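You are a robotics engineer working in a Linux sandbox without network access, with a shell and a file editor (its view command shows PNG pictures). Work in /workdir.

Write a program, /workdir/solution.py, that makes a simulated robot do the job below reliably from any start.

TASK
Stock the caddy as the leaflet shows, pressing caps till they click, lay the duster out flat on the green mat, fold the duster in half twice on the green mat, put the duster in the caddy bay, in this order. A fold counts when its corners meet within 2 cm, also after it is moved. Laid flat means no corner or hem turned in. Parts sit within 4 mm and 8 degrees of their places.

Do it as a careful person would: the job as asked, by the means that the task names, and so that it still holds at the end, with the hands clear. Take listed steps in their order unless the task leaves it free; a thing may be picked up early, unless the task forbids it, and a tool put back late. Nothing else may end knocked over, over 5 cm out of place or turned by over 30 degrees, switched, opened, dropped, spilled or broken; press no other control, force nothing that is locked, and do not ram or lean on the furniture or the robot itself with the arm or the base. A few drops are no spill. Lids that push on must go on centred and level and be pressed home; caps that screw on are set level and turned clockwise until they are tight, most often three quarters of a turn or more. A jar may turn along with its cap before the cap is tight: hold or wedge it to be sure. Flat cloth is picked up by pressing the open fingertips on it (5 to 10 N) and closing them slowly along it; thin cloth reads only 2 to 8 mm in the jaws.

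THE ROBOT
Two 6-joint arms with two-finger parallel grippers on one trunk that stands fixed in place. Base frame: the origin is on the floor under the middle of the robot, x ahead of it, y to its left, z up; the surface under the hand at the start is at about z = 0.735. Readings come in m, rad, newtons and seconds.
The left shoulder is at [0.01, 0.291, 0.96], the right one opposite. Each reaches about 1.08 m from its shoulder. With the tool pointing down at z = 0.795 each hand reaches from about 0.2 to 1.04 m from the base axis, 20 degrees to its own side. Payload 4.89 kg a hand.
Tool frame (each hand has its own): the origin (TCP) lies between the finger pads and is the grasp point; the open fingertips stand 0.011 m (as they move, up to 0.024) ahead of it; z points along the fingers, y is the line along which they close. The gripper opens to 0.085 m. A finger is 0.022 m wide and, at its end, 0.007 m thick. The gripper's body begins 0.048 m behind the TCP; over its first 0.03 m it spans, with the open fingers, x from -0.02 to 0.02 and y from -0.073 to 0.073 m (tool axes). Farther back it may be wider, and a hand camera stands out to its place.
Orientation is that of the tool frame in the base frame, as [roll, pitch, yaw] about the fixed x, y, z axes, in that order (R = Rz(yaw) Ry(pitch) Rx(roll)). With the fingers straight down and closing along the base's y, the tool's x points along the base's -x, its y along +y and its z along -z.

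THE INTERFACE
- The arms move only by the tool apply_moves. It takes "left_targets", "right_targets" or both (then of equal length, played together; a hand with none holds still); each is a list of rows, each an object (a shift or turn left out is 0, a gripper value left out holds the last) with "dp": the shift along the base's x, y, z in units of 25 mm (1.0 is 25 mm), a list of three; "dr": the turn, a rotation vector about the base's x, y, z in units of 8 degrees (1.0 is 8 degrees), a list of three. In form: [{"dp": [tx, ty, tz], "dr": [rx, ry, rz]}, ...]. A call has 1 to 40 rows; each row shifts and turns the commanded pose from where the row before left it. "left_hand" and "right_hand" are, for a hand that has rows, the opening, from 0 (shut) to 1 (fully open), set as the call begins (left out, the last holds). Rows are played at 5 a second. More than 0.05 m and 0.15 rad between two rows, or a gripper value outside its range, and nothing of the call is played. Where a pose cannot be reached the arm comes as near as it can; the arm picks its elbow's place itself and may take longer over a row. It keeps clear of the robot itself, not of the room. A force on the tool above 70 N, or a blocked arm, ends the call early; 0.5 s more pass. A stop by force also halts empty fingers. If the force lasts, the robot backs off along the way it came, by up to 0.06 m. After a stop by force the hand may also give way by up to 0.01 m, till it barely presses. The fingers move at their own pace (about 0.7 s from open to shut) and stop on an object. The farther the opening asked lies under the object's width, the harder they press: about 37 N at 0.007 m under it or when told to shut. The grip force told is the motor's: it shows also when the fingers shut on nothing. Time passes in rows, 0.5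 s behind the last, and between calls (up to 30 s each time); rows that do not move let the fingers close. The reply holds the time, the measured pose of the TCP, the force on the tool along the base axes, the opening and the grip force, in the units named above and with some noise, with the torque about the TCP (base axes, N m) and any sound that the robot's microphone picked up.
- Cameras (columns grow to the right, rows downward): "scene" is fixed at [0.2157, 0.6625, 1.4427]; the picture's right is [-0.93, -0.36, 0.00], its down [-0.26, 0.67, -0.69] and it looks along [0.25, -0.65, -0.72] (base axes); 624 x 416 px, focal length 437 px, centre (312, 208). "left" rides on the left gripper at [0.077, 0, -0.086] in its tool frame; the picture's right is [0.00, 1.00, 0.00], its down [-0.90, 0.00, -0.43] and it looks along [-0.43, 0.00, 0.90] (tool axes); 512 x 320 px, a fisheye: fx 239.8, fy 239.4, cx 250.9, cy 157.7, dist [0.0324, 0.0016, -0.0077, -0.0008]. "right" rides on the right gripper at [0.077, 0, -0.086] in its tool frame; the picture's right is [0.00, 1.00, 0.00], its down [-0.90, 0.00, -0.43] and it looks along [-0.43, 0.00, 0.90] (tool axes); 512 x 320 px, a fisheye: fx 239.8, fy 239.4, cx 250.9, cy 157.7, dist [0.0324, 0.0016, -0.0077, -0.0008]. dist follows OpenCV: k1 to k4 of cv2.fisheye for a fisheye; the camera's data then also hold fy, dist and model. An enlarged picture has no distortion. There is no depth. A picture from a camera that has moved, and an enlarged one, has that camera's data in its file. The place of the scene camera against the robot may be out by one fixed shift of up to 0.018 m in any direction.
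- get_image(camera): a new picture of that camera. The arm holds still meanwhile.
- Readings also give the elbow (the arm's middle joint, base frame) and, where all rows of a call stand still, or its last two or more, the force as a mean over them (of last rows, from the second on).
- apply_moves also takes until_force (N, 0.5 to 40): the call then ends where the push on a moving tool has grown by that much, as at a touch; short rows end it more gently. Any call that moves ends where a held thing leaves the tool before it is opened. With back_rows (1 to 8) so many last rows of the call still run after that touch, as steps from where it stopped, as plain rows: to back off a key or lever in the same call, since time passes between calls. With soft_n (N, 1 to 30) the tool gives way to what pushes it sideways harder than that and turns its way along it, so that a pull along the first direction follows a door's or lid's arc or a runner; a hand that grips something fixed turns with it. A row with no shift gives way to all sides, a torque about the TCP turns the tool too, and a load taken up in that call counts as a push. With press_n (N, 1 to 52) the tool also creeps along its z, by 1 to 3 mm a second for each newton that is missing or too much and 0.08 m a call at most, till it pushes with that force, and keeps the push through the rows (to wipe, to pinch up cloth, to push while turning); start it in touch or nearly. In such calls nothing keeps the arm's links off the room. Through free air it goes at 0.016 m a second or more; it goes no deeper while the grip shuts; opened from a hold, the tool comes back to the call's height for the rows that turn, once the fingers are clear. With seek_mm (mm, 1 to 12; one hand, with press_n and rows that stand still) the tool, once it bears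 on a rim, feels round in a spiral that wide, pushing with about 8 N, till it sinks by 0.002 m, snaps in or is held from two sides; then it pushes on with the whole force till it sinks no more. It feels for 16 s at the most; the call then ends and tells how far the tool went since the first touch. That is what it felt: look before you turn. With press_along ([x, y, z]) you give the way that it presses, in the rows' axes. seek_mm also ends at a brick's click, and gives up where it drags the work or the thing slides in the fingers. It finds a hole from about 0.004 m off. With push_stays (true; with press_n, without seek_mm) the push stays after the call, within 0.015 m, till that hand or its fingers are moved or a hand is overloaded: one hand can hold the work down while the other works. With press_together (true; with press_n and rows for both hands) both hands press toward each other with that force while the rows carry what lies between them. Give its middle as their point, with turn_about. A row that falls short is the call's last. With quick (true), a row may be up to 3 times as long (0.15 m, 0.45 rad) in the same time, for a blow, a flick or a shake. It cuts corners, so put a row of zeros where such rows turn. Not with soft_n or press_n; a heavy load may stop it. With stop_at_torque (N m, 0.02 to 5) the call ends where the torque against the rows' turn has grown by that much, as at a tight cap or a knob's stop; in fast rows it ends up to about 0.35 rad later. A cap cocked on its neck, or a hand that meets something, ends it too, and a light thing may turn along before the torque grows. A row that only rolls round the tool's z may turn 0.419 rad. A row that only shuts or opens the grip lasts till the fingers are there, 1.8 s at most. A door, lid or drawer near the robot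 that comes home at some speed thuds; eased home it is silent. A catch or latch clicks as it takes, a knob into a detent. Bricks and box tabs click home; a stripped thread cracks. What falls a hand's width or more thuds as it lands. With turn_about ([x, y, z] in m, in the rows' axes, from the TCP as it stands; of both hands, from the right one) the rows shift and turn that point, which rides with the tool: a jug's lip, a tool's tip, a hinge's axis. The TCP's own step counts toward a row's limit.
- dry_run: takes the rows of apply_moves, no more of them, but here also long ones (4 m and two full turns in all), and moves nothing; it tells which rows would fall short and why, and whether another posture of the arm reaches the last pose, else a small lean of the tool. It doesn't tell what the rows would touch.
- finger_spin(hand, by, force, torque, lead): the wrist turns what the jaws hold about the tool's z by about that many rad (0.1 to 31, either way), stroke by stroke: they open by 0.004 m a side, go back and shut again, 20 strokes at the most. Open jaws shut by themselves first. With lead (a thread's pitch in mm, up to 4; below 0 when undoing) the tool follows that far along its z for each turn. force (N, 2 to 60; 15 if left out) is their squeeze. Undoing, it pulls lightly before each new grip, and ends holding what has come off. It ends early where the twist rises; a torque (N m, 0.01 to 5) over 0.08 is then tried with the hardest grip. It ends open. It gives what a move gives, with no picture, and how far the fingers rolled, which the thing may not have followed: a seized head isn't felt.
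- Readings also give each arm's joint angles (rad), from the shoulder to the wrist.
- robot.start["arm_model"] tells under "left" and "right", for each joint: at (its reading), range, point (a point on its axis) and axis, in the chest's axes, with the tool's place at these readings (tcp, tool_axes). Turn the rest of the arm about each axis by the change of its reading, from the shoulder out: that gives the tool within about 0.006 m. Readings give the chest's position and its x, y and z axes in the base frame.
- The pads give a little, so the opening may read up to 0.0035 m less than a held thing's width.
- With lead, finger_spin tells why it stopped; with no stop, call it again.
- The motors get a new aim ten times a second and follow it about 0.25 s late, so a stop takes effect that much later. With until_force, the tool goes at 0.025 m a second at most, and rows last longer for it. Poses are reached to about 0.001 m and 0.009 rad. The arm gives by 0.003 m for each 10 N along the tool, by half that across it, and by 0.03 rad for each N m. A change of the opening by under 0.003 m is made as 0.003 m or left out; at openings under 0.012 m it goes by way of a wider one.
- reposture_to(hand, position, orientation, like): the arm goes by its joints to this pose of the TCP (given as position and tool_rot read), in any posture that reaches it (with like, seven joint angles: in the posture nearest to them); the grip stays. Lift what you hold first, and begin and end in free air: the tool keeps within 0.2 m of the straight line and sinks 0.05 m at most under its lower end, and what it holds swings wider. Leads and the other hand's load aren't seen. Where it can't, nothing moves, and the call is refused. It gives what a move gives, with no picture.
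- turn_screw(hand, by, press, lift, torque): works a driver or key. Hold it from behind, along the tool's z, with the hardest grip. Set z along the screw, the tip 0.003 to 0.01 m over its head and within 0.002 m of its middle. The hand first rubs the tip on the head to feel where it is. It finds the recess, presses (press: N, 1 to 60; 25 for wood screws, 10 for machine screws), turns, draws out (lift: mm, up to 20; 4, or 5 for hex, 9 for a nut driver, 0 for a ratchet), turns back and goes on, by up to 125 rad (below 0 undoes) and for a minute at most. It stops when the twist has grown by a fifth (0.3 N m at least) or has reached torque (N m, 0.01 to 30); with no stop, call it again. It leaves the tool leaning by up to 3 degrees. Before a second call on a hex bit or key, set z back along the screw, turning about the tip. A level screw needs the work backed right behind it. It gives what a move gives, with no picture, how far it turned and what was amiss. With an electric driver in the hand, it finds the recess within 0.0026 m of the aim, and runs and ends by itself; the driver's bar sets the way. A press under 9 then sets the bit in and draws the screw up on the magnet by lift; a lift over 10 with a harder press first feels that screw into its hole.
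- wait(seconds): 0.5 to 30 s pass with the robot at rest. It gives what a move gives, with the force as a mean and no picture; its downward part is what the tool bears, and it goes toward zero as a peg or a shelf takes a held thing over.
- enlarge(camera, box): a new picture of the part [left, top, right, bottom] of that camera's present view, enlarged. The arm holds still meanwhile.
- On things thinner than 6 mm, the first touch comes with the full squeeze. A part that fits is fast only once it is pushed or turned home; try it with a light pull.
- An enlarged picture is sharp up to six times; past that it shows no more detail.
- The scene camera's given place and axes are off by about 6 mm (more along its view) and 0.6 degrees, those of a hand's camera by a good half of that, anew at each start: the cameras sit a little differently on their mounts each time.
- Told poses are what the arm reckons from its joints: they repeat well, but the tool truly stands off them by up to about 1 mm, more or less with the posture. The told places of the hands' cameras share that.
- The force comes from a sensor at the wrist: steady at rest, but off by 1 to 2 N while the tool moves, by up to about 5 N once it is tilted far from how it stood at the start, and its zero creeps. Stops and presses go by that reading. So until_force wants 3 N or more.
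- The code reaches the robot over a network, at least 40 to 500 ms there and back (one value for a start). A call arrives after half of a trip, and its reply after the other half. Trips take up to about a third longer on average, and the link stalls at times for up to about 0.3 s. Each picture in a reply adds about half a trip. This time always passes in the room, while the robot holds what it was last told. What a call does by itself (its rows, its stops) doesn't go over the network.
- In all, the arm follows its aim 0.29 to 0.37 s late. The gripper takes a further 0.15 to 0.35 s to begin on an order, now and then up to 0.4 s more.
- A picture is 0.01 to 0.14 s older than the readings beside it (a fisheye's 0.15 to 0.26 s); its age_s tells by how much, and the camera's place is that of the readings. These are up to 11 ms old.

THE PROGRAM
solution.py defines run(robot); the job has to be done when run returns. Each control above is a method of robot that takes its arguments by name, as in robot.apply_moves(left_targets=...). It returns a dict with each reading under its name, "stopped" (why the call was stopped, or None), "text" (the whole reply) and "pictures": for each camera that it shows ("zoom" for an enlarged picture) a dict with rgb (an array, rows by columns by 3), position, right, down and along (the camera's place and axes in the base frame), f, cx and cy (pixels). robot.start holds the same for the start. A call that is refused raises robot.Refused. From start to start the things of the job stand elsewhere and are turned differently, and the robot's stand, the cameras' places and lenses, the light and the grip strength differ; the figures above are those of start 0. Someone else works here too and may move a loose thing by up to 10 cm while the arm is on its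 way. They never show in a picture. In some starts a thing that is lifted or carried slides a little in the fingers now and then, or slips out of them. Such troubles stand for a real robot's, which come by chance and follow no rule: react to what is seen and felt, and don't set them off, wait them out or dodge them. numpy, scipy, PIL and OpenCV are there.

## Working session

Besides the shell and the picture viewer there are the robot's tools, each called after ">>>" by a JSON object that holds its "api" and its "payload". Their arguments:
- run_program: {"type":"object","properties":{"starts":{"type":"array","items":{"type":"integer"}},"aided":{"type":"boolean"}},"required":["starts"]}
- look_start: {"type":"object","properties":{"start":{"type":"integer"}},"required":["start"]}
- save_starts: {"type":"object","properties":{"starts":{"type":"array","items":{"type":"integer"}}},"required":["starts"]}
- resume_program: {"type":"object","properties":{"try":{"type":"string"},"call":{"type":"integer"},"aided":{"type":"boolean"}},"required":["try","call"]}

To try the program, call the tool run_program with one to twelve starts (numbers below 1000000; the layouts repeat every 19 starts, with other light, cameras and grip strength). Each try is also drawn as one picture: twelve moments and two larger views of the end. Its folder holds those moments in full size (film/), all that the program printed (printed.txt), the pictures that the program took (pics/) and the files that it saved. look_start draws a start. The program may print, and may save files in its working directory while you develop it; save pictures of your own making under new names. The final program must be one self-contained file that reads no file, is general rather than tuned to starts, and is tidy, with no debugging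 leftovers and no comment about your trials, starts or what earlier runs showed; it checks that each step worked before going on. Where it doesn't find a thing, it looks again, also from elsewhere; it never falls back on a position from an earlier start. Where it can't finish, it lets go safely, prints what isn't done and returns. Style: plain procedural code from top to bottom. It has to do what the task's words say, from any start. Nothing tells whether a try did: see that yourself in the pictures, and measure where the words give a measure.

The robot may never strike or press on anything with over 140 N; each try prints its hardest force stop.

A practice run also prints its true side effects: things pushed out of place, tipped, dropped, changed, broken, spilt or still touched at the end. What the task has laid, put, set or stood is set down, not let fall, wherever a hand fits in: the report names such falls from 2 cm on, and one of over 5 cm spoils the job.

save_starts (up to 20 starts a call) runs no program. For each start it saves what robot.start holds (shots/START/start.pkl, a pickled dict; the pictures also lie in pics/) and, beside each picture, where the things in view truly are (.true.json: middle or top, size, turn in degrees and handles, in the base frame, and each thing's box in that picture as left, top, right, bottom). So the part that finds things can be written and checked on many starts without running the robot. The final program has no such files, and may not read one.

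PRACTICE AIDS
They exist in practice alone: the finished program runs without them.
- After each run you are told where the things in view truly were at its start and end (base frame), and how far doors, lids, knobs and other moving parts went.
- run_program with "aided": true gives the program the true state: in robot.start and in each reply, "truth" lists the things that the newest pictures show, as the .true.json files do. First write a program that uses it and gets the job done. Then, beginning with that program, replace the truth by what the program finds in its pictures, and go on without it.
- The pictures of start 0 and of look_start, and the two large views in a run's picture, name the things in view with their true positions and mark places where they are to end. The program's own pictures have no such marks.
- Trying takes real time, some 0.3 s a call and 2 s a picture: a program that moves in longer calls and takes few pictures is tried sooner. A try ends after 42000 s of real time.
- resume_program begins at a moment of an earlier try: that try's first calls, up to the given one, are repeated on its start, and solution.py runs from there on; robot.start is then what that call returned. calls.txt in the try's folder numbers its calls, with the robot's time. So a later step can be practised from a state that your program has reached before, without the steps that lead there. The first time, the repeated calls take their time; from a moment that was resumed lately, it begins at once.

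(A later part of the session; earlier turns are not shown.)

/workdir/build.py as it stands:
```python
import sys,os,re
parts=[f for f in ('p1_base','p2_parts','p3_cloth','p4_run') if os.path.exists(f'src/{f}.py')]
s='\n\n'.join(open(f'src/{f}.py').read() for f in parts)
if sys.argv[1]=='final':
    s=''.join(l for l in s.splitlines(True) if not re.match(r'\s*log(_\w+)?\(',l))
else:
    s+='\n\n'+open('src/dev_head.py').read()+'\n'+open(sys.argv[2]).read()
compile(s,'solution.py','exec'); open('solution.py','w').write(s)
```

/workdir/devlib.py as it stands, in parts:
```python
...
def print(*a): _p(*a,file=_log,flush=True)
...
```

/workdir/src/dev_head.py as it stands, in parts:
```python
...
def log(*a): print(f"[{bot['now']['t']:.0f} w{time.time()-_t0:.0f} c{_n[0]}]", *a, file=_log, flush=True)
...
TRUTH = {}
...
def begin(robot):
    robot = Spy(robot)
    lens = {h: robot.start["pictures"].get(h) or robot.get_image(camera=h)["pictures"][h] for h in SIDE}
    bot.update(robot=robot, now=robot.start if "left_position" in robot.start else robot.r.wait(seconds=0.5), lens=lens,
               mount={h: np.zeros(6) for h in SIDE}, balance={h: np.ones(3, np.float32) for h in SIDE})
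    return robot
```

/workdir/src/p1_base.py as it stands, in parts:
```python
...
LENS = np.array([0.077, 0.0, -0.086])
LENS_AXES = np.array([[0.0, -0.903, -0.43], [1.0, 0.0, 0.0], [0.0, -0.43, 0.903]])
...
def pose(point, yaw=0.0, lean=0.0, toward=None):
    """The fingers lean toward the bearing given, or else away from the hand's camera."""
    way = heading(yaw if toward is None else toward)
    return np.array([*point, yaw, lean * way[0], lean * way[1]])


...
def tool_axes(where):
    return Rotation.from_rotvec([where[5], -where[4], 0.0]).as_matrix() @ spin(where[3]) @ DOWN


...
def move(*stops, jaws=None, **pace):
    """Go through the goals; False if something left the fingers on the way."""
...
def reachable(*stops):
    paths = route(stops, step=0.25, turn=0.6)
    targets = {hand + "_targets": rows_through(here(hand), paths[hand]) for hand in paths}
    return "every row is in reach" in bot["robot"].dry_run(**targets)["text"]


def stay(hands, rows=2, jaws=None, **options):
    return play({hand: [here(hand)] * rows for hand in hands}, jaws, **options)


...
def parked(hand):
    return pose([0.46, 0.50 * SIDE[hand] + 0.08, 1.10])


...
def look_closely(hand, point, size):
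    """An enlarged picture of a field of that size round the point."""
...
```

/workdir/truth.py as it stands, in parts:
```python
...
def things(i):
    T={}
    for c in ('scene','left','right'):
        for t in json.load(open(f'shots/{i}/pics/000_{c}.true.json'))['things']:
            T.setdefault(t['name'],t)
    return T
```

```bash
cd /workdir && cat src/p3_cloth.py && cat src/m_spread.py && cat mont.py mv.py truth.py
```

```text
# ---------------------------------------------------------------- seeing the duster

CLOTH = 0.296
MAT_TOP = 0.737


def view_from_above(hand, centre, size=0.52):
    goal = pose([centre[0] + 0.04, centre[1], 1.20], lean=-0.15)
    lifted = {h: shifted(here(h), UP * max(0.0, 0.90 - here(h)[2])) for h in SIDE}
    move(lifted, {hand: goal, OTHER[hand]: parked(OTHER[hand])}, jaws={hand: OPEN})
    return look_closely(hand, at_height(centre, MAT_TOP), size)


def duster_outline(view, centre, half=0.32, z=MAT_TOP + 0.002):
    """The duster's outline on a level plane, anticlockwise with a point every millimetre."""
    colour, places = plan_view(view, centre, half, z)
    mask = ndimage.binary_fill_holes(largest(ndimage.binary_opening(paint(colour, "duster"), iterations=2)))
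    log_picture("plan", colour)
    if mask.sum() < 4000:
        return None
    cells = max(cv2.findContours(mask.astype(np.uint8), cv2.RETR_EXTERNAL, cv2.CHAIN_APPROX_NONE)[0], key=len)[:, 0]
    rim = ndimage.gaussian_filter1d(places[cells[:, 1], cells[:, 0], :2], 1.2, axis=0, mode="wrap")
    if area(rim) < 0:
        rim = rim[::-1]
    rim = np.vstack([rim, rim[:1]])
    run = np.concatenate([[0.0], np.cumsum(length(np.diff(rim, axis=0)))])
    marks = np.arange(0.0, run[-1], 0.001)
    return np.stack([np.interp(marks, run, rim[:, 0]), np.interp(marks, run, rim[:, 1])], -1)


def cross(a, b):
    return a[..., 0] * b[..., 1] - a[..., 1] * b[..., 0]


def area(rim):
    return cross(rim, np.roll(rim, -1, axis=0)).sum() / 2


def outline_corners(rim, arm=30):
    """Where the outline turns outward sharply: the indices, and the turns in degrees."""
    behind, ahead = rim - np.roll(rim, arm, axis=0), np.roll(rim, -arm, axis=0) - rim
    turn = np.degrees(np.arctan2(cross(behind, ahead), (behind * ahead).sum(-1)))
    peaks = np.flatnonzero((turn > 45) & (turn == ndimage.maximum_filter1d(turn, 2 * arm, mode="wrap")))
    return peaks, turn[peaks]


def stretch_of(rim, first, last):
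    return rim[np.arange(first, first + (last - first) % len(rim) + 1) % len(rim)]


def bulge(points):
    return np.abs(cross(unit(points[-1] - points[0]), points - points[0])).max()


def clean_edges(rim):
    """Whole straight edges that end in two square corners, the best first, each as (start, end)."""
    peaks, _ = outline_corners(rim)
    found = []
    for first in peaks:
        for last in peaks[peaks != first]:
            edge = stretch_of(rim, first, last)
            span = length(edge[-1] - edge[0])
            if not 0.255 < span < 0.315 or len(edge) > 345 or bulge(edge) > 0.022:
                continue
            along = unit(edge[-1] - edge[0])
            before, after = rim[first] - rim[first - 50], rim[(last + 50) % len(rim)] - rim[last]
            skew = max(abs(unit(before) @ along), abs(unit(after) @ along))
            if skew < 0.42:
                found.append((skew + 10 * bulge(edge) + 8 * abs(span - CLOTH), first, last))
    return [(rim[first], rim[last]) for _, first, last in sorted(found)]


def four_corners(rim):
    """The outline's points nearest the corners of the rectangle round it, anticlockwise."""
    box = cv2.boxPoints(cv2.minAreaRect((rim * 1000).astype(np.float32))) / 1000.0
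    if area(box) < 0:
        box = box[::-1]
    outward = unit(unit(box - np.roll(box, 1, axis=0)) + unit(box - np.roll(box, -1, axis=0)))
    return np.argmax(rim @ outward.T, axis=0)


def lies_flat(rim):
    marks = four_corners(rim)
    edges = [stretch_of(rim, a, b) for a, b in zip(marks, np.roll(marks, -1))]
    spans = [length(edge[-1] - edge[0]) for edge in edges]
    log("flat?", round(area(rim) / CLOTH ** 2, 3), np.round(spans, 3), np.round([bulge(e) for e in edges], 3))
    return (area(rim) > 0.94 * CLOTH ** 2 and min(spans) > CLOTH - 0.018
            and max(bulge(edge) for edge in edges) < 0.014)


# ---------------------------------------------------------------- pinching, hanging and laying

def holds_cloth(hand):
    return 0.0006 < gap(hand) < 0.02


def pinch(goals, opening=0.04):
    """Press the open fingertips on the cloth at these poses and close them along it."""
    hands = list(goals)
    over = {h: shifted(goals[h], UP * (0.88 - goals[h][2])) for h in hands}
    move(over, goals, jaws={h: opening for h in hands})
    for hand in hands:
        feel({hand: shifted(here(hand), UP * (0.752 - here(hand)[2]))}, 4)
    for _ in range(5):
        stay(hands, 4, press_n=7)
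        log("press", [force(h)[2] for h in hands])
        if min(force(h)[2] for h in hands) > 4:
            stay(hands, 3, {h: 0.0 for h in hands}, press_n=7)
            break
    log("pinched", [gap(h) for h in hands], [round(here(h)[2], 4) for h in hands])
    return all(holds_cloth(h) for h in hands)


def let_go(hands, opening=0.04):
    set_jaws({h: opening for h in hands})
    move({h: shifted(here(h), UP * 0.08) for h in hands}, step=0.025)


def hanging_pose(hand, yaw=None):
    point = [0.52, 0.15 * SIDE[hand], 1.37]
    return pose(point, easy_yaw(hand, point) if yaw is None else yaw)


def approach_bearing(hand):
    return -SIDE[hand] * np.radians(75)


def watching_pose(hand):
    way = approach_bearing(hand)
    return pose(hanging_pose(OTHER[hand])[:3] - 0.25 * heading(way) - 0.27 * UP, way, np.radians(65))


def hanging_shape(holder):
    """Turn the hanging duster before the other hand's camera and carve its shape out of the outlines.

    The points are given from the holder's TCP, as they would lie at a yaw of nought."""
    watcher = OTHER[holder]
    across, below = np.arange(-0.15, 0.151, 0.004), np.arange(-0.44, -0.12, 0.004)
    points = np.stack(np.meshgrid(across, across, below), -1).reshape(-1, 3)
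    first = here(holder)[3]
    sense = 1 if first < hanging_pose(holder)[3] else -1
    for k in range(4):
        if not move({holder: hanging_pose(holder, first + sense * k * np.pi / 4)}, ease=0.7):
            return points[:0]
        stay([holder], 3)
        top = here(holder)
        view = look_closely(watcher, top[:3] - 0.28 * UP, 0.38)
        mask = largest(ndimage.binary_opening(paint(view["colour"], "duster"), iterations=2))
        grown = ndimage.binary_dilation(mask, iterations=4).astype(np.uint8)
        u, v = np.round(project(view, top[:3] + points @ spin(top[3]).T)).astype(int).T
        points = points[grown[np.clip(v, 0, grown.shape[0] - 1), np.clip(u, 0, grown.shape[1] - 1)] > 0]
    return points


def yaw_to_offer(holder, point):
    """The holder's yaw at which that point of the hanging duster faces the other hand."""
    easy = hanging_pose(holder)[3]
    return easy + wrap(approach_bearing(OTHER[holder]) + np.pi - bearing(point) - easy)


def take_in_air(holder, point, yaw):
    """The other hand closes on a point of the hanging duster."""
    taker = OTHER[holder]
    way = approach_bearing(taker)
    target = pose(hanging_pose(holder)[:3] + spin(yaw) @ point, way, np.radians(84))
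    move({holder: hanging_pose(holder, yaw), taker: shifted(target, -0.09 * heading(way))}, ease=0.7)
    stay([holder], 4)
    move({taker: target}, step=0.02)
    log_truth("before air grasp", taker)
    set_jaws({taker: 0.0})
    log("air grasp", taker, gap(taker))
    if holds_cloth(taker):
        return True
    set_jaws({taker: OPEN})
    move({taker: shifted(target, -0.09 * heading(way))}, {taker: watching_pose(taker)})
    return False


def hand_over(holder):
    """The other hand, which holds the lowest tip, rises with it, and the holder lets go."""
    taker = OTHER[holder]
    way, back = approach_bearing(taker), approach_bearing(holder)
    top = hanging_pose(holder)
    middle = at_height(top, 0.0) - 0.14 * heading(way)
    kept = move({taker: pose(middle + 1.22 * UP, way, 1.0), holder: pose(top[:3], back, 0.15)},
                {taker: pose(middle + 1.33 * UP, way, 0.45), holder: pose(at_height(top, 1.24), back, 0.6)},
                step=0.035)
    set_jaws({holder: OPEN})
    away = shifted(here(holder), -0.05 * heading(back))
    return kept and move({taker: hanging_pose(taker, way), holder: away},
                         {taker: hanging_pose(taker, way), holder: watching_pose(holder)}, step=0.035, ease=0.5)


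def stretch():
    """Draw the hands apart until the edge between them is just taut."""
    left, right = here("left"), here("right")
    way = unit(left[:3] - right[:3])
    feel({"left": shifted(left, way * (0.40 - length(left[:3] - right[:3])))}, 4)
    span = length(here("left")[:3] - here("right")[:3]) - 0.006
    log("span", round(span, 3), force("left"), force("right"), gap("left"), gap("right"))
    return span


def pair_poses(mat, along, across, z, span, twists, tip=0.0):
    """Both hands side by side over the mat, leaning in toward each other and, by tip, back."""
    axes = spin(mat["yaw"])
    poses = {}
    for hand, side in SIDE.items():
        point = at_height(mat["centre"], z) + axes @ [along, across + side * span / 2, 0.0]
        lean = axes @ [-tip, -side * 0.42, 0.0]
        poses[hand] = np.array([*point, mat["yaw"] + twists[hand], *lean[:2]])
    return poses


def lay_out(mat, span, twists, across=0.0):
    """Both hands hold the duster up: pull it taut and draw it out over the mat from near to far."""
    if not move(pair_poses(mat, -0.16, across, 1.13, span, twists), step=0.035, ease=0.5):
        return
    span = stretch()
    log_truth("stretched", "left")
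    if holds_cloth("left") and holds_cloth("right"):
        move(pair_poses(mat, -0.19, across, 1.09, span, twists), step=0.02)
        stay(list(SIDE), 3)
    move(pair_poses(mat, -0.19, across, 1.05, span, twists),
         pair_poses(mat, 0.125, across, 0.778, span, twists, 0.42), step=0.02)


def take_two_points(holder, mat):
    """From a hold anywhere on the duster to a hold on one corner and on the hem near the next."""
    for _ in range(7):
        shape = hanging_shape(holder)
        if len(shape) < 200 or not holds_cloth(holder):
            return
        depth = -shape[:, 2].min()
        log("hangs", holder, round(depth, 3))
        log_truth("shape", holder)
        if holder == "left" and depth > 0.34:
            lobes = shape[(length(shape) > 0.22) & (length(shape) < 0.34)]
            turns = np.abs([yaw_to_offer(holder, p) - hanging_pose(holder)[3] for p in lobes])
            merit = length(lobes[:, :2]) - 0.4 * length(lobes) - (turns > 2.3)
            lobe = lobes[merit > merit.max() - 0.004].mean(0)
            log("lobe", np.round(lobe, 3), round(length(lobe), 3))
            yaw = yaw_to_offer(holder, lobe)
            if take_in_air(holder, lobe - 0.006 * heading(bearing(lobe)) + 0.016 * UP, yaw):
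                twists = {"left": yaw + np.pi / 2 - approach_bearing("right"), "right": np.pi / 2}
                span = length(here("left")[:3] - here("right")[:3]) - 0.01
                level = pair_poses(mat, -0.08, -0.04, 1.22, span, twists)
                level["right"][4:] *= 2
                if move(level, step=0.035, ease=0.5):
                    lay_out(mat, span, twists, 0.02)
                return
        else:
            tip = shape[shape[:, 2] < -depth + 0.012].mean(0)
            log("tip", np.round(tip, 3))
            yaw = np.clip(yaw_to_offer(holder, tip), *(hanging_pose(holder)[3] + np.array([-2.3, 2.3])))
            if length(tip[:2]) < 0.025:
                yaw = here(holder)[3]
            if take_in_air(holder, at_height(tip, -depth + 0.018), yaw):
                if not hand_over(holder):
                    return
                holder = OTHER[holder]


def pick_up_heap(rim, attempt):
    """Pinch the duster in its thickest part and hang it up; returns the hand that has it."""
    corner = rim.min(0) - 0.01
    mask = np.zeros((700, 700), np.uint8)
    cv2.fillPoly(mask, [np.round((rim - corner) * 1000).astype(np.int32)], 1)
    inside = cv2.distanceTransform(mask, cv2.DIST_L2, 5)
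    spot = corner + np.array(np.unravel_index(inside.argmax(), inside.shape))[::-1] / 1000
    hand = "right" if spot[1] < 0.08 else "left"
    goal = pose([*spot, 0.80], 0.7 * attempt % 1.5 - 0.3)
    move({OTHER[hand]: watching_pose(OTHER[hand]), hand: shifted(goal, 0.15 * UP)}, jaws={OTHER[hand]: OPEN})
    if pinch({hand: goal}, 0.035):
        top = hanging_pose(hand, approach_bearing(hand))
        risen = pose([0.5 * (spot[0] + top[0]), 0.5 * (spot[1] + top[1]), 1.22], top[3] / 2)
        if move({hand: shifted(here(hand), 0.2 * UP)}, {hand: risen}, {hand: top}, step=0.035) and holds_cloth(hand):
            return hand
    return None


def corner_grips(start, end):
    """Poses for pinching both corners of an edge, which runs anticlockwise round the duster."""
    along = at_height(unit(end - start), 0.0)
    inward = spin(np.pi / 2) @ along
    spots = [at_height(start, 0.772) + 0.017 * along + 0.018 * inward,
             at_height(end, 0.772) - 0.017 * along + 0.018 * inward]
    right, left = sorted(spots, key=lambda spot: spot[1])
    way = bearing(left - right)
    return {"left": pose(left, way - np.pi, 0.14), "right": pose(right, way, 0.2)}


def spread_duster(mat, heap):
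    """Lay the duster flat on the mat; returns its outline."""
    rim = heap
    twists = {"left": -np.pi / 2, "right": np.pi / 2}
    for attempt in range(10):
        grips = [corner_grips(*edge) for edge in clean_edges(rim)]
        grips = [g for g in grips if abs(g["right"][3] - np.pi / 2) < 1.2]
        grips = [g for g in grips if reachable({h: shifted(g[h], 0.12 * UP) for h in g}, g)]
        log("spread", attempt, "edges", len(clean_edges(rim)), "grips", len(grips))
        if grips:
            if pinch(grips[0]):
                span = length(grips[0]["left"][:3] - grips[0]["right"][:3])
                middle = spin(-mat["yaw"]) @ ((grips[0]["left"][:3] + grips[0]["right"][:3]) / 2 - mat["centre"])
                if move({h: shifted(here(h), 0.06 * UP) for h in SIDE},
                        pair_poses(mat, middle[0] / 2, 0.0, 1.10, span, twists), step=0.03):
                    lay_out(mat, span, twists)
        else:
            holder = pick_up_heap(rim, attempt)
            if holder:
                take_two_points(holder, mat)
        log_truth("before release", "left")
        let_go(list(SIDE))
        rim = duster_outline(view_from_above("left", mat["centre"]), mat["centre"])
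        log_truth("laid", None)
        if rim is None:
            raise RuntimeError("the duster is lost")
        if lies_flat(rim):
            return rim
        if attempt >= bot.get("most", 99):
            break
    raise RuntimeError("the duster does not lie flat")
def run(robot):
    robot = begin(robot); robot.get_image(camera="scene")
    m = TRUTH["green mat"]; mat = {"centre": np.array(m["top"]), "yaw": np.radians(m["yaw"] + 90)}
    c = np.array(TRUTH["duster"]["centre"]); bot["most"] = 2
    try:
        move({"left": parked("left"), "right": pose([c[0] - 0.03, c[1], 1.0])})
        heap = duster_outline(look_closely("right", c, 0.3), c, 0.2, 0.755)
        spread_duster(mat, heap); log("FLAT")
    except Exception:
        log(traceback.format_exc()[-400:])
import sys
from PIL import Image, ImageDraw
def mont(files,out,cols=3,scale=1.0,label=True):
    ims=[Image.open(f).convert('RGB') if isinstance(f,str) else Image.fromarray(f) for f in files]
    ims=[im.resize((int(im.width*scale),int(im.height*scale)),Image.LANCZOS) if scale!=1 else im for im in ims]
    w=max(i.width for i in ims);h=max(i.height for i in ims)
    rows=(len(ims)+cols-1)//cols
    W=Image.new('RGB',(w*min(cols,len(ims)),h*rows))
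    for j,im in enumerate(ims):
        if label and isinstance(files[j],str): ImageDraw.Draw(im).text((3,3),'/'.join(files[j].split('/')[-3:]).replace('/pics',''),fill=(255,0,255))
        W.paste(im,(w*(j%cols),h*(j//cols)))
    W.save(out)
if __name__=='__main__':
    mont(sys.argv[4:],sys.argv[1],int(sys.argv[2]),float(sys.argv[3]))
import sys,json,numpy as np,cv2
from PIL import Image
from mont import mont
import solution as S
def load(f):
    c=json.load(open(f.replace('.png','.json'))); c={k:(np.array(v) if isinstance(v,list) else v) for k,v in c.items()}; c['rgb']=np.array(Image.open(f).convert('RGB'))
    v=S.corrected(c,np.zeros(6)); v['colour']=c['rgb'].astype(np.float32); return v
if __name__=='__main__':
    ims=[]
    for f in sys.argv[4:]:
        v=load(f); m=S.largest(S.ndimage.binary_opening(S.paint(v['colour'],'duster'),iterations=2)); im=v['rgb'].copy()
        cv2.drawContours(im,cv2.findContours(m.astype(np.uint8),cv2.RETR_LIST,cv2.CHAIN_APPROX_NONE)[0],-1,(255,0,0),1)
        ims.append(np.ascontiguousarray(im[::-1,::-1][:,96:416]))
    mont(ims,sys.argv[1],int(sys.argv[2]),float(sys.argv[3]))
import json,glob,pickle
def things(i):
    T={}
    for c in ('scene','left','right'):
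        for t in json.load(open(f'shots/{i}/pics/000_{c}.true.json'))['things']:
            T.setdefault(t['name'],t)
    return T
```

View /workdir/start0/pics/000_scene.png

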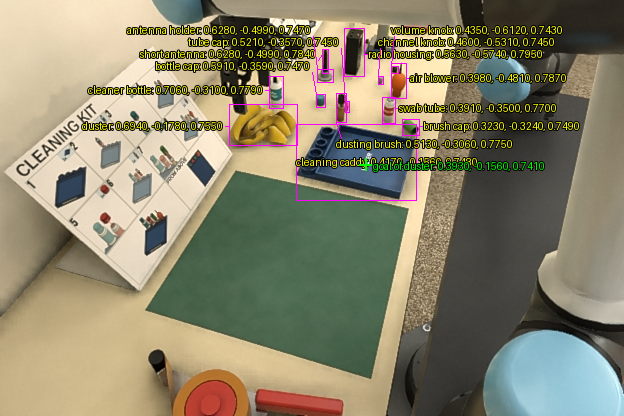

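```bash
cd /workdir && python3 -c "
from truth import things
T=things(0)
for k,v in T.items(): print(v)
"; ls runs; ls runs/001* | head -30; cat devlib.py | head -60
```

```text
{'name': 'cleaning caddy', 'centre': [0.417, -0.156, 0.748], 'size': [0.202, 0.251, 0.026], 'yaw': -88.0, 'tilt': 0, 'foot_top_z': [0.735, 0.761], 'box': [296, 124, 416, 200]}
{'name': 'cleaner bottle', 'centre': [0.706, -0.31, 0.779], 'size': [0.034, 0.034, 0.088], 'yaw': -120.0, 'tilt': 0, 'foot_top_z': [0.735, 0.823], 'box': [269, 76, 283, 108]}
{'name': 'swab tube', 'centre': [0.391, -0.35, 0.77], 'size': [0.028, 0.028, 0.07], 'yaw': -94.0, 'tilt': 0, 'foot_top_z': [0.735, 0.804], 'box': [382, 97, 395, 123]}
{'name': 'dusting brush', 'centre': [0.513, -0.306, 0.775], 'size': [0.028, 0.028, 0.08], 'yaw': -5.0, 'tilt': 0, 'foot_top_z': [0.735, 0.815], 'box': [336, 93, 346, 122]}
{'name': 'air blower', 'centre': [0.398, -0.481, 0.787], 'size': [0.043, 0.043, 0.104], 'yaw': 50.0, 'tilt': 0, 'foot_top_z': [0.735, 0.839], 'box': [391, 63, 406, 98]}
{'name': 'bottle cap', 'centre': [0.591, -0.359, 0.747], 'size': [0.027, 0.027, 0.025], 'yaw': 0.0, 'tilt': 0, 'foot_top_z': [0.735, 0.76], 'box': [316, 94, 325, 107]}
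{'name': 'tube cap', 'centre': [0.521, -0.357, 0.745], 'size': [0.031, 0.031, 0.02], 'yaw': -156.0, 'tilt': 0, 'foot_top_z': [0.735, 0.755], 'box': [345, 101, 349, 112]}
{'name': 'brush cap', 'centre': [0.323, -0.324, 0.749], 'size': [0.028, 0.028, 0.04], 'yaw': 140.0, 'tilt': 90, 'foot_top_z': [0.735, 0.763], 'box': [402, 119, 419, 135]}
{'name': 'duster', 'centre': [0.694, -0.178, 0.755], 'corners': [[0.607, -0.146, 0.741], [0.612, -0.231, 0.739], [0.746, -0.27, 0.736], [0.757, -0.124, 0.74]], 'top_z': 0.805, 'own_corners': [[0.612, -0.231, 0.739], [0.607, -0.146, 0.741], [0.744, -0.201, 0.755], [0.746, -0.27, 0.736]], 'lies_open': 0.21, 'box': [229, 104, 297, 145]}
{'name': 'green mat', 'top': [0.458, 0.171, 0.737], 'size': [0.4, 0.42], 'yaw': -86.0}
{'name': 'caddy bay', 'top': [0.393, -0.156, 0.741], 'size': [0.192, 0.192], 'yaw': -88.0}
{'name': 'radio housing', 'centre': [0.563, -0.574, 0.795], 'size': [0.063, 0.041, 0.12], 'yaw': -86.0, 'tilt': 0, 'foot_top_z': [0.735, 0.855], 'box': [344, 28, 364, 76]}
{'name': 'short antenna', 'centre': [0.628, -0.499, 0.784], 'size': [0.017, 0.017, 0.086], 'yaw': 94.0, 'tilt': 0, 'foot_top_z': [0.741, 0.827], 'box': [322, 49, 328, 73]}
{'name': 'channel knob', 'centre': [0.46, -0.531, 0.745], 'size': [0.015, 0.015, 0.02], 'yaw': 94.0, 'tilt': 0, 'foot_top_z': [0.735, 0.755], 'box': [378, 76, 383, 84]}
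{'name': 'antenna holder', 'centre': [0.628, -0.499, 0.747], 'size': [0.048, 0.048, 0.024], 'yaw': -86.0, 'tilt': 0, 'foot_top_z': [0.735, 0.759], 'box': [317, 69, 333, 82]}
{'name': 'volume knob', 'centre': [0.435, -0.612, 0.743], 'size': [0.019, 0.019, 0.017], 'yaw': 94.0, 'tilt': 0, 'foot_top_z': [0.735, 0.752], 'box': [391, 66, 398, 73]}
002_start1
003_start0
004_start0
004_start13
004_start4
005_start0
006_start0
006_start1
006_start18
006_start6
007_start0
007_start1
007_start14
007_start18
008_start0
008_start19
009_start0
009_start1
009_start18
009_start19
009_start20
009_start6
010_start6
011_start0
011_start1
011_start18
011_start19
011_start37
011_start6
import numpy as np, time, pickle, cv2, os
from PIL import Image
from scipy.spatial.transform import Rotation as Ro
S={}
def begin(robot):
    S['robot']=robot; S['r']=robot.start; S['truth']={}; S['n']=0; S['t0']=time.time()
    note(robot.start)
def note(r):
    if 'left_position' in r: S['r']=r
    for t in r.get('truth') or []: S['truth'][t['name']]=t
    return r
def pos(h): return np.array(S['r'][h+'_position'],float)
def rot(h): return Ro.from_euler('xyz',S['r'][h+'_tool_rot']).as_matrix()
def force(h): return np.array(S['r'][h+'_force'],float)
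def width(h): return S['r'][h+'_gripper_width']
def Rz(a): return Ro.from_rotvec([0,0,a]).as_matrix()
def Ry(a): return Ro.from_rotvec([0,a,0]).as_matrix()
def Rx(a): return Ro.from_rotvec([a,0,0]).as_matrix()
DOWN=np.diag([-1.,1,-1])
def down(yaw=0,pitch=0,roll=0): return Rz(yaw)@Ry(-pitch)@Rx(roll)@DOWN
def row(dp,dr=(0,0,0)): return {'dp':[float(v)/0.025 for v in dp],'dr':[float(v)/np.radians(8) for v in dr]}
def play(**k):
    r=note(S['robot'].apply_moves(**k))
    if r['stopped'] and 'as was asked' not in r['stopped']: print('STOPPED',r['stopped'][:90])
    for l in r['text'].split('\n'):
        if not l.startswith(('t:','left_','right_','chest','stopped','left joints allow','right joints allow')): print('  TXT',l[:200])
    return r
def go(h,p=None,R=None,step=0.045,turn=0.14,grip=None,**k):
    return both({h:(p,R)},step,turn,{h:grip},**k)
def both(T,step=0.045,turn=0.14,grip={},**k):
    D={}
    for h,(p,R) in T.items():
        D[h]=((np.array(p)-pos(h)) if p is not None else np.zeros(3), Ro.from_matrix(R@rot(h).T).as_rotvec() if R is not None else np.zeros(3))
    n=max(1,int(np.ceil(max(max(np.linalg.norm(d)/step,np.linalg.norm(w)/turn) for d,w in D.values()))))
    left=n
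    while left>0:
        m=min(40,left); left-=m
        a={h+'_targets':[row(d/n,w/n)]*m for h,(d,w) in D.items()}
        for h,g in grip.items():
            if g is not None: a[h+'_hand']=float(np.clip(g/0.085,0,1))
        r=play(**a,**k)
        if r['stopped']: break
    return r
def jaws(h,w,n=1,**k): return play(**{h+'_targets':[row([0,0,0])]*n,h+'_hand':float(np.clip(w/0.085,0,1))},**k)
def pic(c): return note(S['robot'].get_image(camera=c))['pictures'][c]
def zoom(c,box): return note(S['robot'].enlarge(camera=c,box=[float(b) for b in box]))['pictures']['zoom']
def project(c,P):
    d=np.asarray(P,float)-c['position']
    x,y,z=d@c['right'],d@c['down'],d@c['along']
    if c.get('model')=='fisheye':
        r=np.hypot(x,y)+1e-12; th=np.arctan2(r,z); k=c['dist']; t2=th*th
        s=th*(1+t2*(k[0]+t2*(k[1]+t2*(k[2]+t2*k[3]))))/r
        return np.stack([c['cx']+c['f']*x*s,c['cy']+c['fy']*y*s],-1)
    return np.stack([c['cx']+c['f']*x/z,c['cy']+c['f']*y/z],-1)
def camof(h):
    if h=='scene': return S['robot'].start['pictures']['scene'] if 'scene' in S['robot'].start['pictures'] else S.setdefault('sc',None) or S.__setitem__('sc',pic('scene')) or S['sc']
    if ('c',h) not in S: S['c',h]=dict(pic(h))
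    c=dict(S['c',h]); R=rot(h)
    c['position']=pos(h)+R@[0.077,0,-0.086]; c['right']=R@[0,1,0]; c['down']=R@[-0.903,0,-0.43]; c['along']=R@[-0.43,0,0.903]
    return cls: cannot access 'runs/001*': No such file or directory
```

```bash
cd /workdir && python3 -c "
from truth import things
import numpy as np
for i in range(19):
    T=things(i)
    s=f'{i:2d} '
    for n in ['green mat','cleaning caddy','duster','cleaner bottle','swab tube','dusting brush','air blower','bottle cap','tube cap','brush cap']:
        t=T.get(n)
        if t is None: s+=' -'; continue
        c=t.get('centre',t.get('top',t.get('middle')))
        s+=f' {n[:2]}{n.split()[-1][:2]}({c[0]:.2f},{c[1]:.2f}' + (f',{t.get(\"yaw\",0):.0f})' if n in('cleaning caddy','brush cap') else ')')
    print(s)
"; ls v | head -50
```

```text
 0  grma(0.46,0.17) clca(0.42,-0.16,-88) dudu(0.69,-0.18) clbo(0.71,-0.31) swtu(0.39,-0.35) dubr(0.51,-0.31) aibl(0.40,-0.48) boca(0.59,-0.36) tuca(0.52,-0.36) brca(0.32,-0.32,140)
 1  grma(0.62,0.20) clca(0.56,-0.13,-87) dudu(0.83,-0.12) clbo(0.50,-0.41) swtu(0.62,-0.46) dubr(0.84,-0.27) aibl(0.65,-0.35) boca(0.50,-0.32) tuca(0.71,-0.27) brca(0.67,-0.42,-103)
 2  grma(0.52,0.22) clca(0.47,-0.07,140) dudu(0.74,-0.09) clbo(0.58,-0.26) swtu(0.83,-0.13) dubr(0.53,-0.29) aibl(0.41,-0.40) boca(0.67,-0.33) tuca(0.63,-0.39) brca(0.84,-0.26,-104)
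 3  grma(0.51,0.19) clca(0.48,-0.08,-8) dudu(0.73,-0.12) clbo(0.68,-0.27) swtu(0.62,-0.36) dubr(0.39,-0.44) aibl(0.46,-0.41) boca(0.47,-0.29) tuca(0.69,-0.36) brca(0.83,-0.26,-89)
 4  grma(0.47,0.18) clca(0.43,-0.04,15) dudu(0.67,-0.20) clbo(0.69,-0.26) swtu(0.33,-0.28) dubr(0.37,-0.35) aibl(0.32,-0.52) boca(0.54,-0.22) tuca(0.36,-0.42) brca(0.61,-0.36,-76)
 5  grma(0.61,0.23) clca(0.47,-0.05,176) dudu(0.77,-0.12) clbo(0.51,-0.30) swtu(0.42,-0.32) dubr(0.62,-0.14) aibl(0.80,-0.25) boca(0.70,-0.28) tuca(0.58,-0.31) brca(0.74,-0.37,121)
 6  grma(0.48,0.34) clca(0.45,0.02,1) dudu(0.71,0.03) clbo(0.68,-0.19) swtu(0.42,-0.16) dubr(0.42,-0.25) aibl(0.49,-0.19) boca(0.60,-0.21) tuca(0.62,-0.08) brca(0.73,-0.10,32)
 7  grma(0.46,0.22) clca(0.38,-0.00,-139) dudu(0.67,-0.14) clbo(0.67,-0.21) swtu(0.33,-0.25) dubr(0.44,-0.38) aibl(0.49,-0.30) boca(0.26,-0.25) tuca(0.35,-0.38) brca(0.69,-0.37,123)
 8  grma(0.50,0.30) clca(0.43,0.07,-13) dudu(0.69,-0.03) clbo(0.55,-0.15) swtu(0.62,-0.17) dubr(0.50,-0.34) aibl(0.40,-0.26) boca(0.71,-0.20) tuca(0.32,-0.27) brca(0.56,-0.22,40)
 9  grma(0.54,0.23) clca(0.50,0.01,22) dudu(0.79,-0.12) clbo(0.44,-0.32) swtu(0.67,-0.18) dubr(0.68,-0.35) aibl(0.78,-0.23) boca(0.40,-0.27) tuca(0.49,-0.41) brca(0.39,-0.18,173)
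10  grma(0.59,0.13) clca(0.56,-0.13,-173) dudu(0.78,-0.20) clbo(0.83,-0.36) swtu(0.43,-0.46) dubr(0.75,-0.34) aibl(0.67,-0.46) boca(0.69,-0.34) tuca(0.62,-0.52) brca(0.44,-0.56,157)
11  grma(0.54,0.27) clca(0.45,0.06,-106) dudu(0.69,-0.08) clbo(0.53,-0.12) swtu(0.67,-0.19) dubr(0.40,-0.30) aibl(0.54,-0.28) boca(0.40,-0.12) tuca(0.34,-0.20) brca(0.76,-0.32,-132)
12  grma(0.59,0.23) clca(0.51,-0.05,-133) dudu(0.79,-0.12) clbo(0.51,-0.39) swtu(0.44,-0.39) dubr(0.42,-0.25) aibl(0.82,-0.30) boca(0.57,-0.28) tuca(0.73,-0.30) brca(0.64,-0.40,-9)
13  grma(0.61,0.29) clca(0.54,0.02,-172) dudu(0.83,-0.02) clbo(0.68,-0.17) swtu(0.47,-0.29) dubr(0.83,-0.24) aibl(0.56,-0.20) boca(0.60,-0.30) tuca(0.44,-0.19) brca(0.82,-0.13,153)
14  grma(0.60,0.32) clca(0.53,0.06,19) dudu(0.80,-0.03) clbo(0.71,-0.25) swtu(0.53,-0.12) dubr(0.60,-0.29) aibl(0.46,-0.23) boca(0.65,-0.16) tuca(0.44,-0.14) brca(0.67,-0.33,-81)
15  grma(0.58,0.24) clca(0.55,-0.04,65) dudu(0.84,-0.07) clbo(0.50,-0.37) swtu(0.67,-0.41) dubr(0.46,-0.32) aibl(0.44,-0.25) boca(0.68,-0.22) tuca(0.77,-0.16) brca(0.56,-0.46,28)
16  grma(0.53,0.20) clca(0.45,-0.04,-131) dudu(0.69,-0.17) clbo(0.32,-0.41) swtu(0.31,-0.28) dubr(0.40,-0.34) aibl(0.78,-0.40) boca(0.49,-0.42) tuca(0.39,-0.43) brca(0.51,-0.29,-146)
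17  grma(0.49,0.19) clca(0.40,-0.02,88) dudu(0.69,-0.18) clbo(0.71,-0.28) swtu(0.42,-0.41) dubr(0.54,-0.31) aibl(0.32,-0.21) boca(0.46,-0.34) tuca(0.40,-0.36) brca(0.44,-0.26,38)
18  grma(0.65,0.19) clca(0.57,-0.13,-93) dudu(0.82,-0.19) clbo(0.71,-0.28) swtu(0.50,-0.43) dubr(0.56,-0.38) aibl(0.44,-0.30) boca(0.62,-0.28) tuca(0.70,-0.41) brca(0.63,-0.40,127)
a.png
b.png
scenes0.png
scenes12.png
scenes18.png
scenes6.png
```

```bash
cd /workdir && cat > src/m_pics.py <<'EOF'
def aim(target, dist, tiltcam, yaw):
    lean = tiltcam - 0.445
    p = pose([0, 0, 0], yaw, lean)
    axes = tool_axes(p)
    along = axes @ LENS_AXES[:, 2]
    p[:3] = target - dist * along - axes @ LENS
    return p
def run(robot):
    robot = begin(robot); robot.get_image(camera="scene")
    try:
        c = np.array(TRUTH["cleaning caddy"]["centre"])
        move({"left": parked("left"), "right": pose([c[0], c[1], 1.0])})
        for tilt, yaw in ((0.0, 0.0), (0.6, 0.0), (0.6, -1.5), (0.6, 1.2)):
            g = aim(c, 0.33, tilt, yaw); move({"right": g}); stay(["right"], 2)
            look_closely("right", c, 0.33); log("caddy", tilt, yaw)
        s = c + np.array([0.1, 0, 0])
        for tilt, yaw in ((0.0, 0.0), (0.6, 0.0)):
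            for dy in (0.06, -0.06):
                t = s + np.array([0, dy, 0])
                g = aim(t, 0.25, tilt, yaw); move({"right": g}); stay(["right"], 2)
                look_closely("right", t, 0.13); log("sock", tilt, yaw)
        for n in ("cleaner bottle", "swab tube", "dusting brush", "air blower", "bottle cap", "tube cap", "brush cap"):
            t = np.array(TRUTH[n]["centre"]); size = max(TRUTH[n]["size"]) * 1.35
            for tilt, yaw, d in ((1.15, -1.3, 0.36), (0.35, -0.3, 0.25)):
                g = aim(t, d, tilt, yaw); g[2] = max(g[2], 0.88)
                if reachable({"right": g}):
                    move({"right": g}); stay(["right"], 2)
                    look_closely("right", t, max(size, 0.06)); log(n, tilt)
    except Exception:
        log(traceback.format_exc()[-400:])
EOF
python3 build.py dev src/m_pics.py
```

```text
(no output)
```

>>> {"api": "run_program", "payload": {"starts": [0], "aided": true}}

```text
start 0: the program ran to its end; ended at 110 s after 82 calls; force stops 0; side effects: none; picture: runs/012_start0/film.png
truly, at the start (base frame, m): cleaning caddy middle [0.417, -0.156, 0.748], turned -88.0 degrees; cleaner bottle middle [0.706, -0.31, 0.779], turned -120.0 degrees; swab tube middle [0.391, -0.35, 0.77], turned -94.0 degrees; dusting brush middle [0.513, -0.306, 0.775], turned -5.0 degrees; air blower middle [0.398, -0.481, 0.787], turned 50.0 degrees; bottle cap middle [0.591, -0.359, 0.747], turned 0.0 degrees; tube cap middle [0.521, -0.357, 0.745], turned -156.0 degrees; brush cap middle [0.323, -0.324, 0.749], turned 140.0 degrees; duster middle [0.694, -0.178, 0.755], its own corners [[0.612, -0.231, 0.739], [0.607, -0.146, 0.741], [0.744, -0.201, 0.755], [0.746, -0.27, 0.736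]], 21% lying open; green mat top [0.458, 0.171, 0.737], turned -86.0 degrees; caddy bay top [0.393, -0.156, 0.741], turned -88.0 degrees; radio housing middle [0.563, -0.574, 0.795], turned -86.0 degrees; short antenna middle [0.628, -0.499, 0.784], turned 94.0 degrees; channel knob middle [0.46, -0.531, 0.745], turned 94.0 degrees; antenna holder middle [0.628, -0.499, 0.747], turned -86.0 degrees; volume knob middle [0.435, -0.612, 0.743], turned 94.0 degrees
truly, at the end (base frame, m): cleaning caddy middle [0.417, -0.156, 0.748], turned -88.0 degrees; cleaner bottle middle [0.706, -0.31, 0.779], turned -120.0 degrees; swab tube middle [0.391, -0.35, 0.77], turned -94.0 degrees; dusting brush middle [0.513, -0.306, 0.775], turned -5.0 degrees; air blower middle [0.398, -0.481, 0.787], turned 50.0 degrees; bottle cap middle [0.591, -0.359, 0.747], turned 0.0 degrees; tube cap middle [0.521, -0.357, 0.745], turned -156.0 degrees; brush cap middle [0.323, -0.324, 0.749], turned 140.0 degrees; duster middle [0.694, -0.178, 0.755], its own corners [[0.612, -0.231, 0.739], [0.607, -0.146, 0.741], [0.744, -0.201, 0.755], [0.746, -0.27, 0.736]], 21% lying open; green mat top [0.458, 0.171, 0.737], turned -86.0 degrees; caddy bay top [0.393, -0.156, 0.741], turned -88.0 degrees; channel knob middle [0.46, -0.531, 0.745], turned 94.0 degrees; red tape gun middle [0.407, 0.482, 0.764], turned 14.0 degrees; volume knob middle [0.435, -0.612, 0.743], turned 94.0 degrees; radio housing middle [0.563, -0.574, 0.795], turned -86.0 degrees; spares carton right top flap middle [0.468, 0.703, 0.74], turned to -0.0 degrees (shut 90.0, open 0.0)
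truly, parts that move: spares carton right top flap turns from 90 (shut) to 0 (open) degrees: -0 at the start, -0 to -0 on the way, -0 at the end; spares carton right wall turns from 90 (shut) to 0 (open) degrees: 2 at the start, 2 to 2 on the way, 2 at the end; spares carton back top flap turns from 90 (shut) to 0 (open) degrees: 0 at the start, 0 to 0 on the way, 0 at the end; spares carton back wall turns from 90 (shut) to 0 (open) degrees: 178 at the start, 178 to 178 on the way, 178 at the end
```

```bash
cd /workdir && cat runs/012_start0/log.txt | cut -c1-120; ls runs/012_start0/pics/*zoom.png | wc -l; F=($(ls runs/012_start0/pics/*zoom.png)); python3 mont.py v/a.png 3 1 ${F[@]:0:6}; python3 mont.py v/b.png 4 0.75 ${F[@]:8:14}
```

```text
[6 w7 c5] caddy 0.0 0.0
[10 w10 c8] caddy 0.6 0.0
[15 w14 c11] caddy 0.6 -1.5
[22 w21 c14] caddy 0.6 1.2
[27 w25 c17] sock 0.0 0.0
[30 w29 c20] sock 0.0 0.0
[33 w33 c23] sock 0.6 0.0
[36 w36 c26] sock 0.6 0.0
[42 w41 c30] cleaner bottle 1.15
[47 w46 c34] cleaner bottle 0.35
[52 w51 c38] swab tube 1.15
[57 w56 c42] swab tube 0.35
[62 w62 c46] dusting brush 1.15
[68 w68 c50] dusting brush 0.35
[73 w73 c54] air blower 1.15
[78 w78 c58] air blower 0.35
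[83 w83 c62] bottle cap 1.15
[88 w88 c66] bottle cap 0.35
[94 w93 c70] tube cap 1.15
[99 w97 c74] tube cap 0.35
[104 w102 c78] brush cap 1.15
[110 w107 c82] brush cap 0.35
22
```

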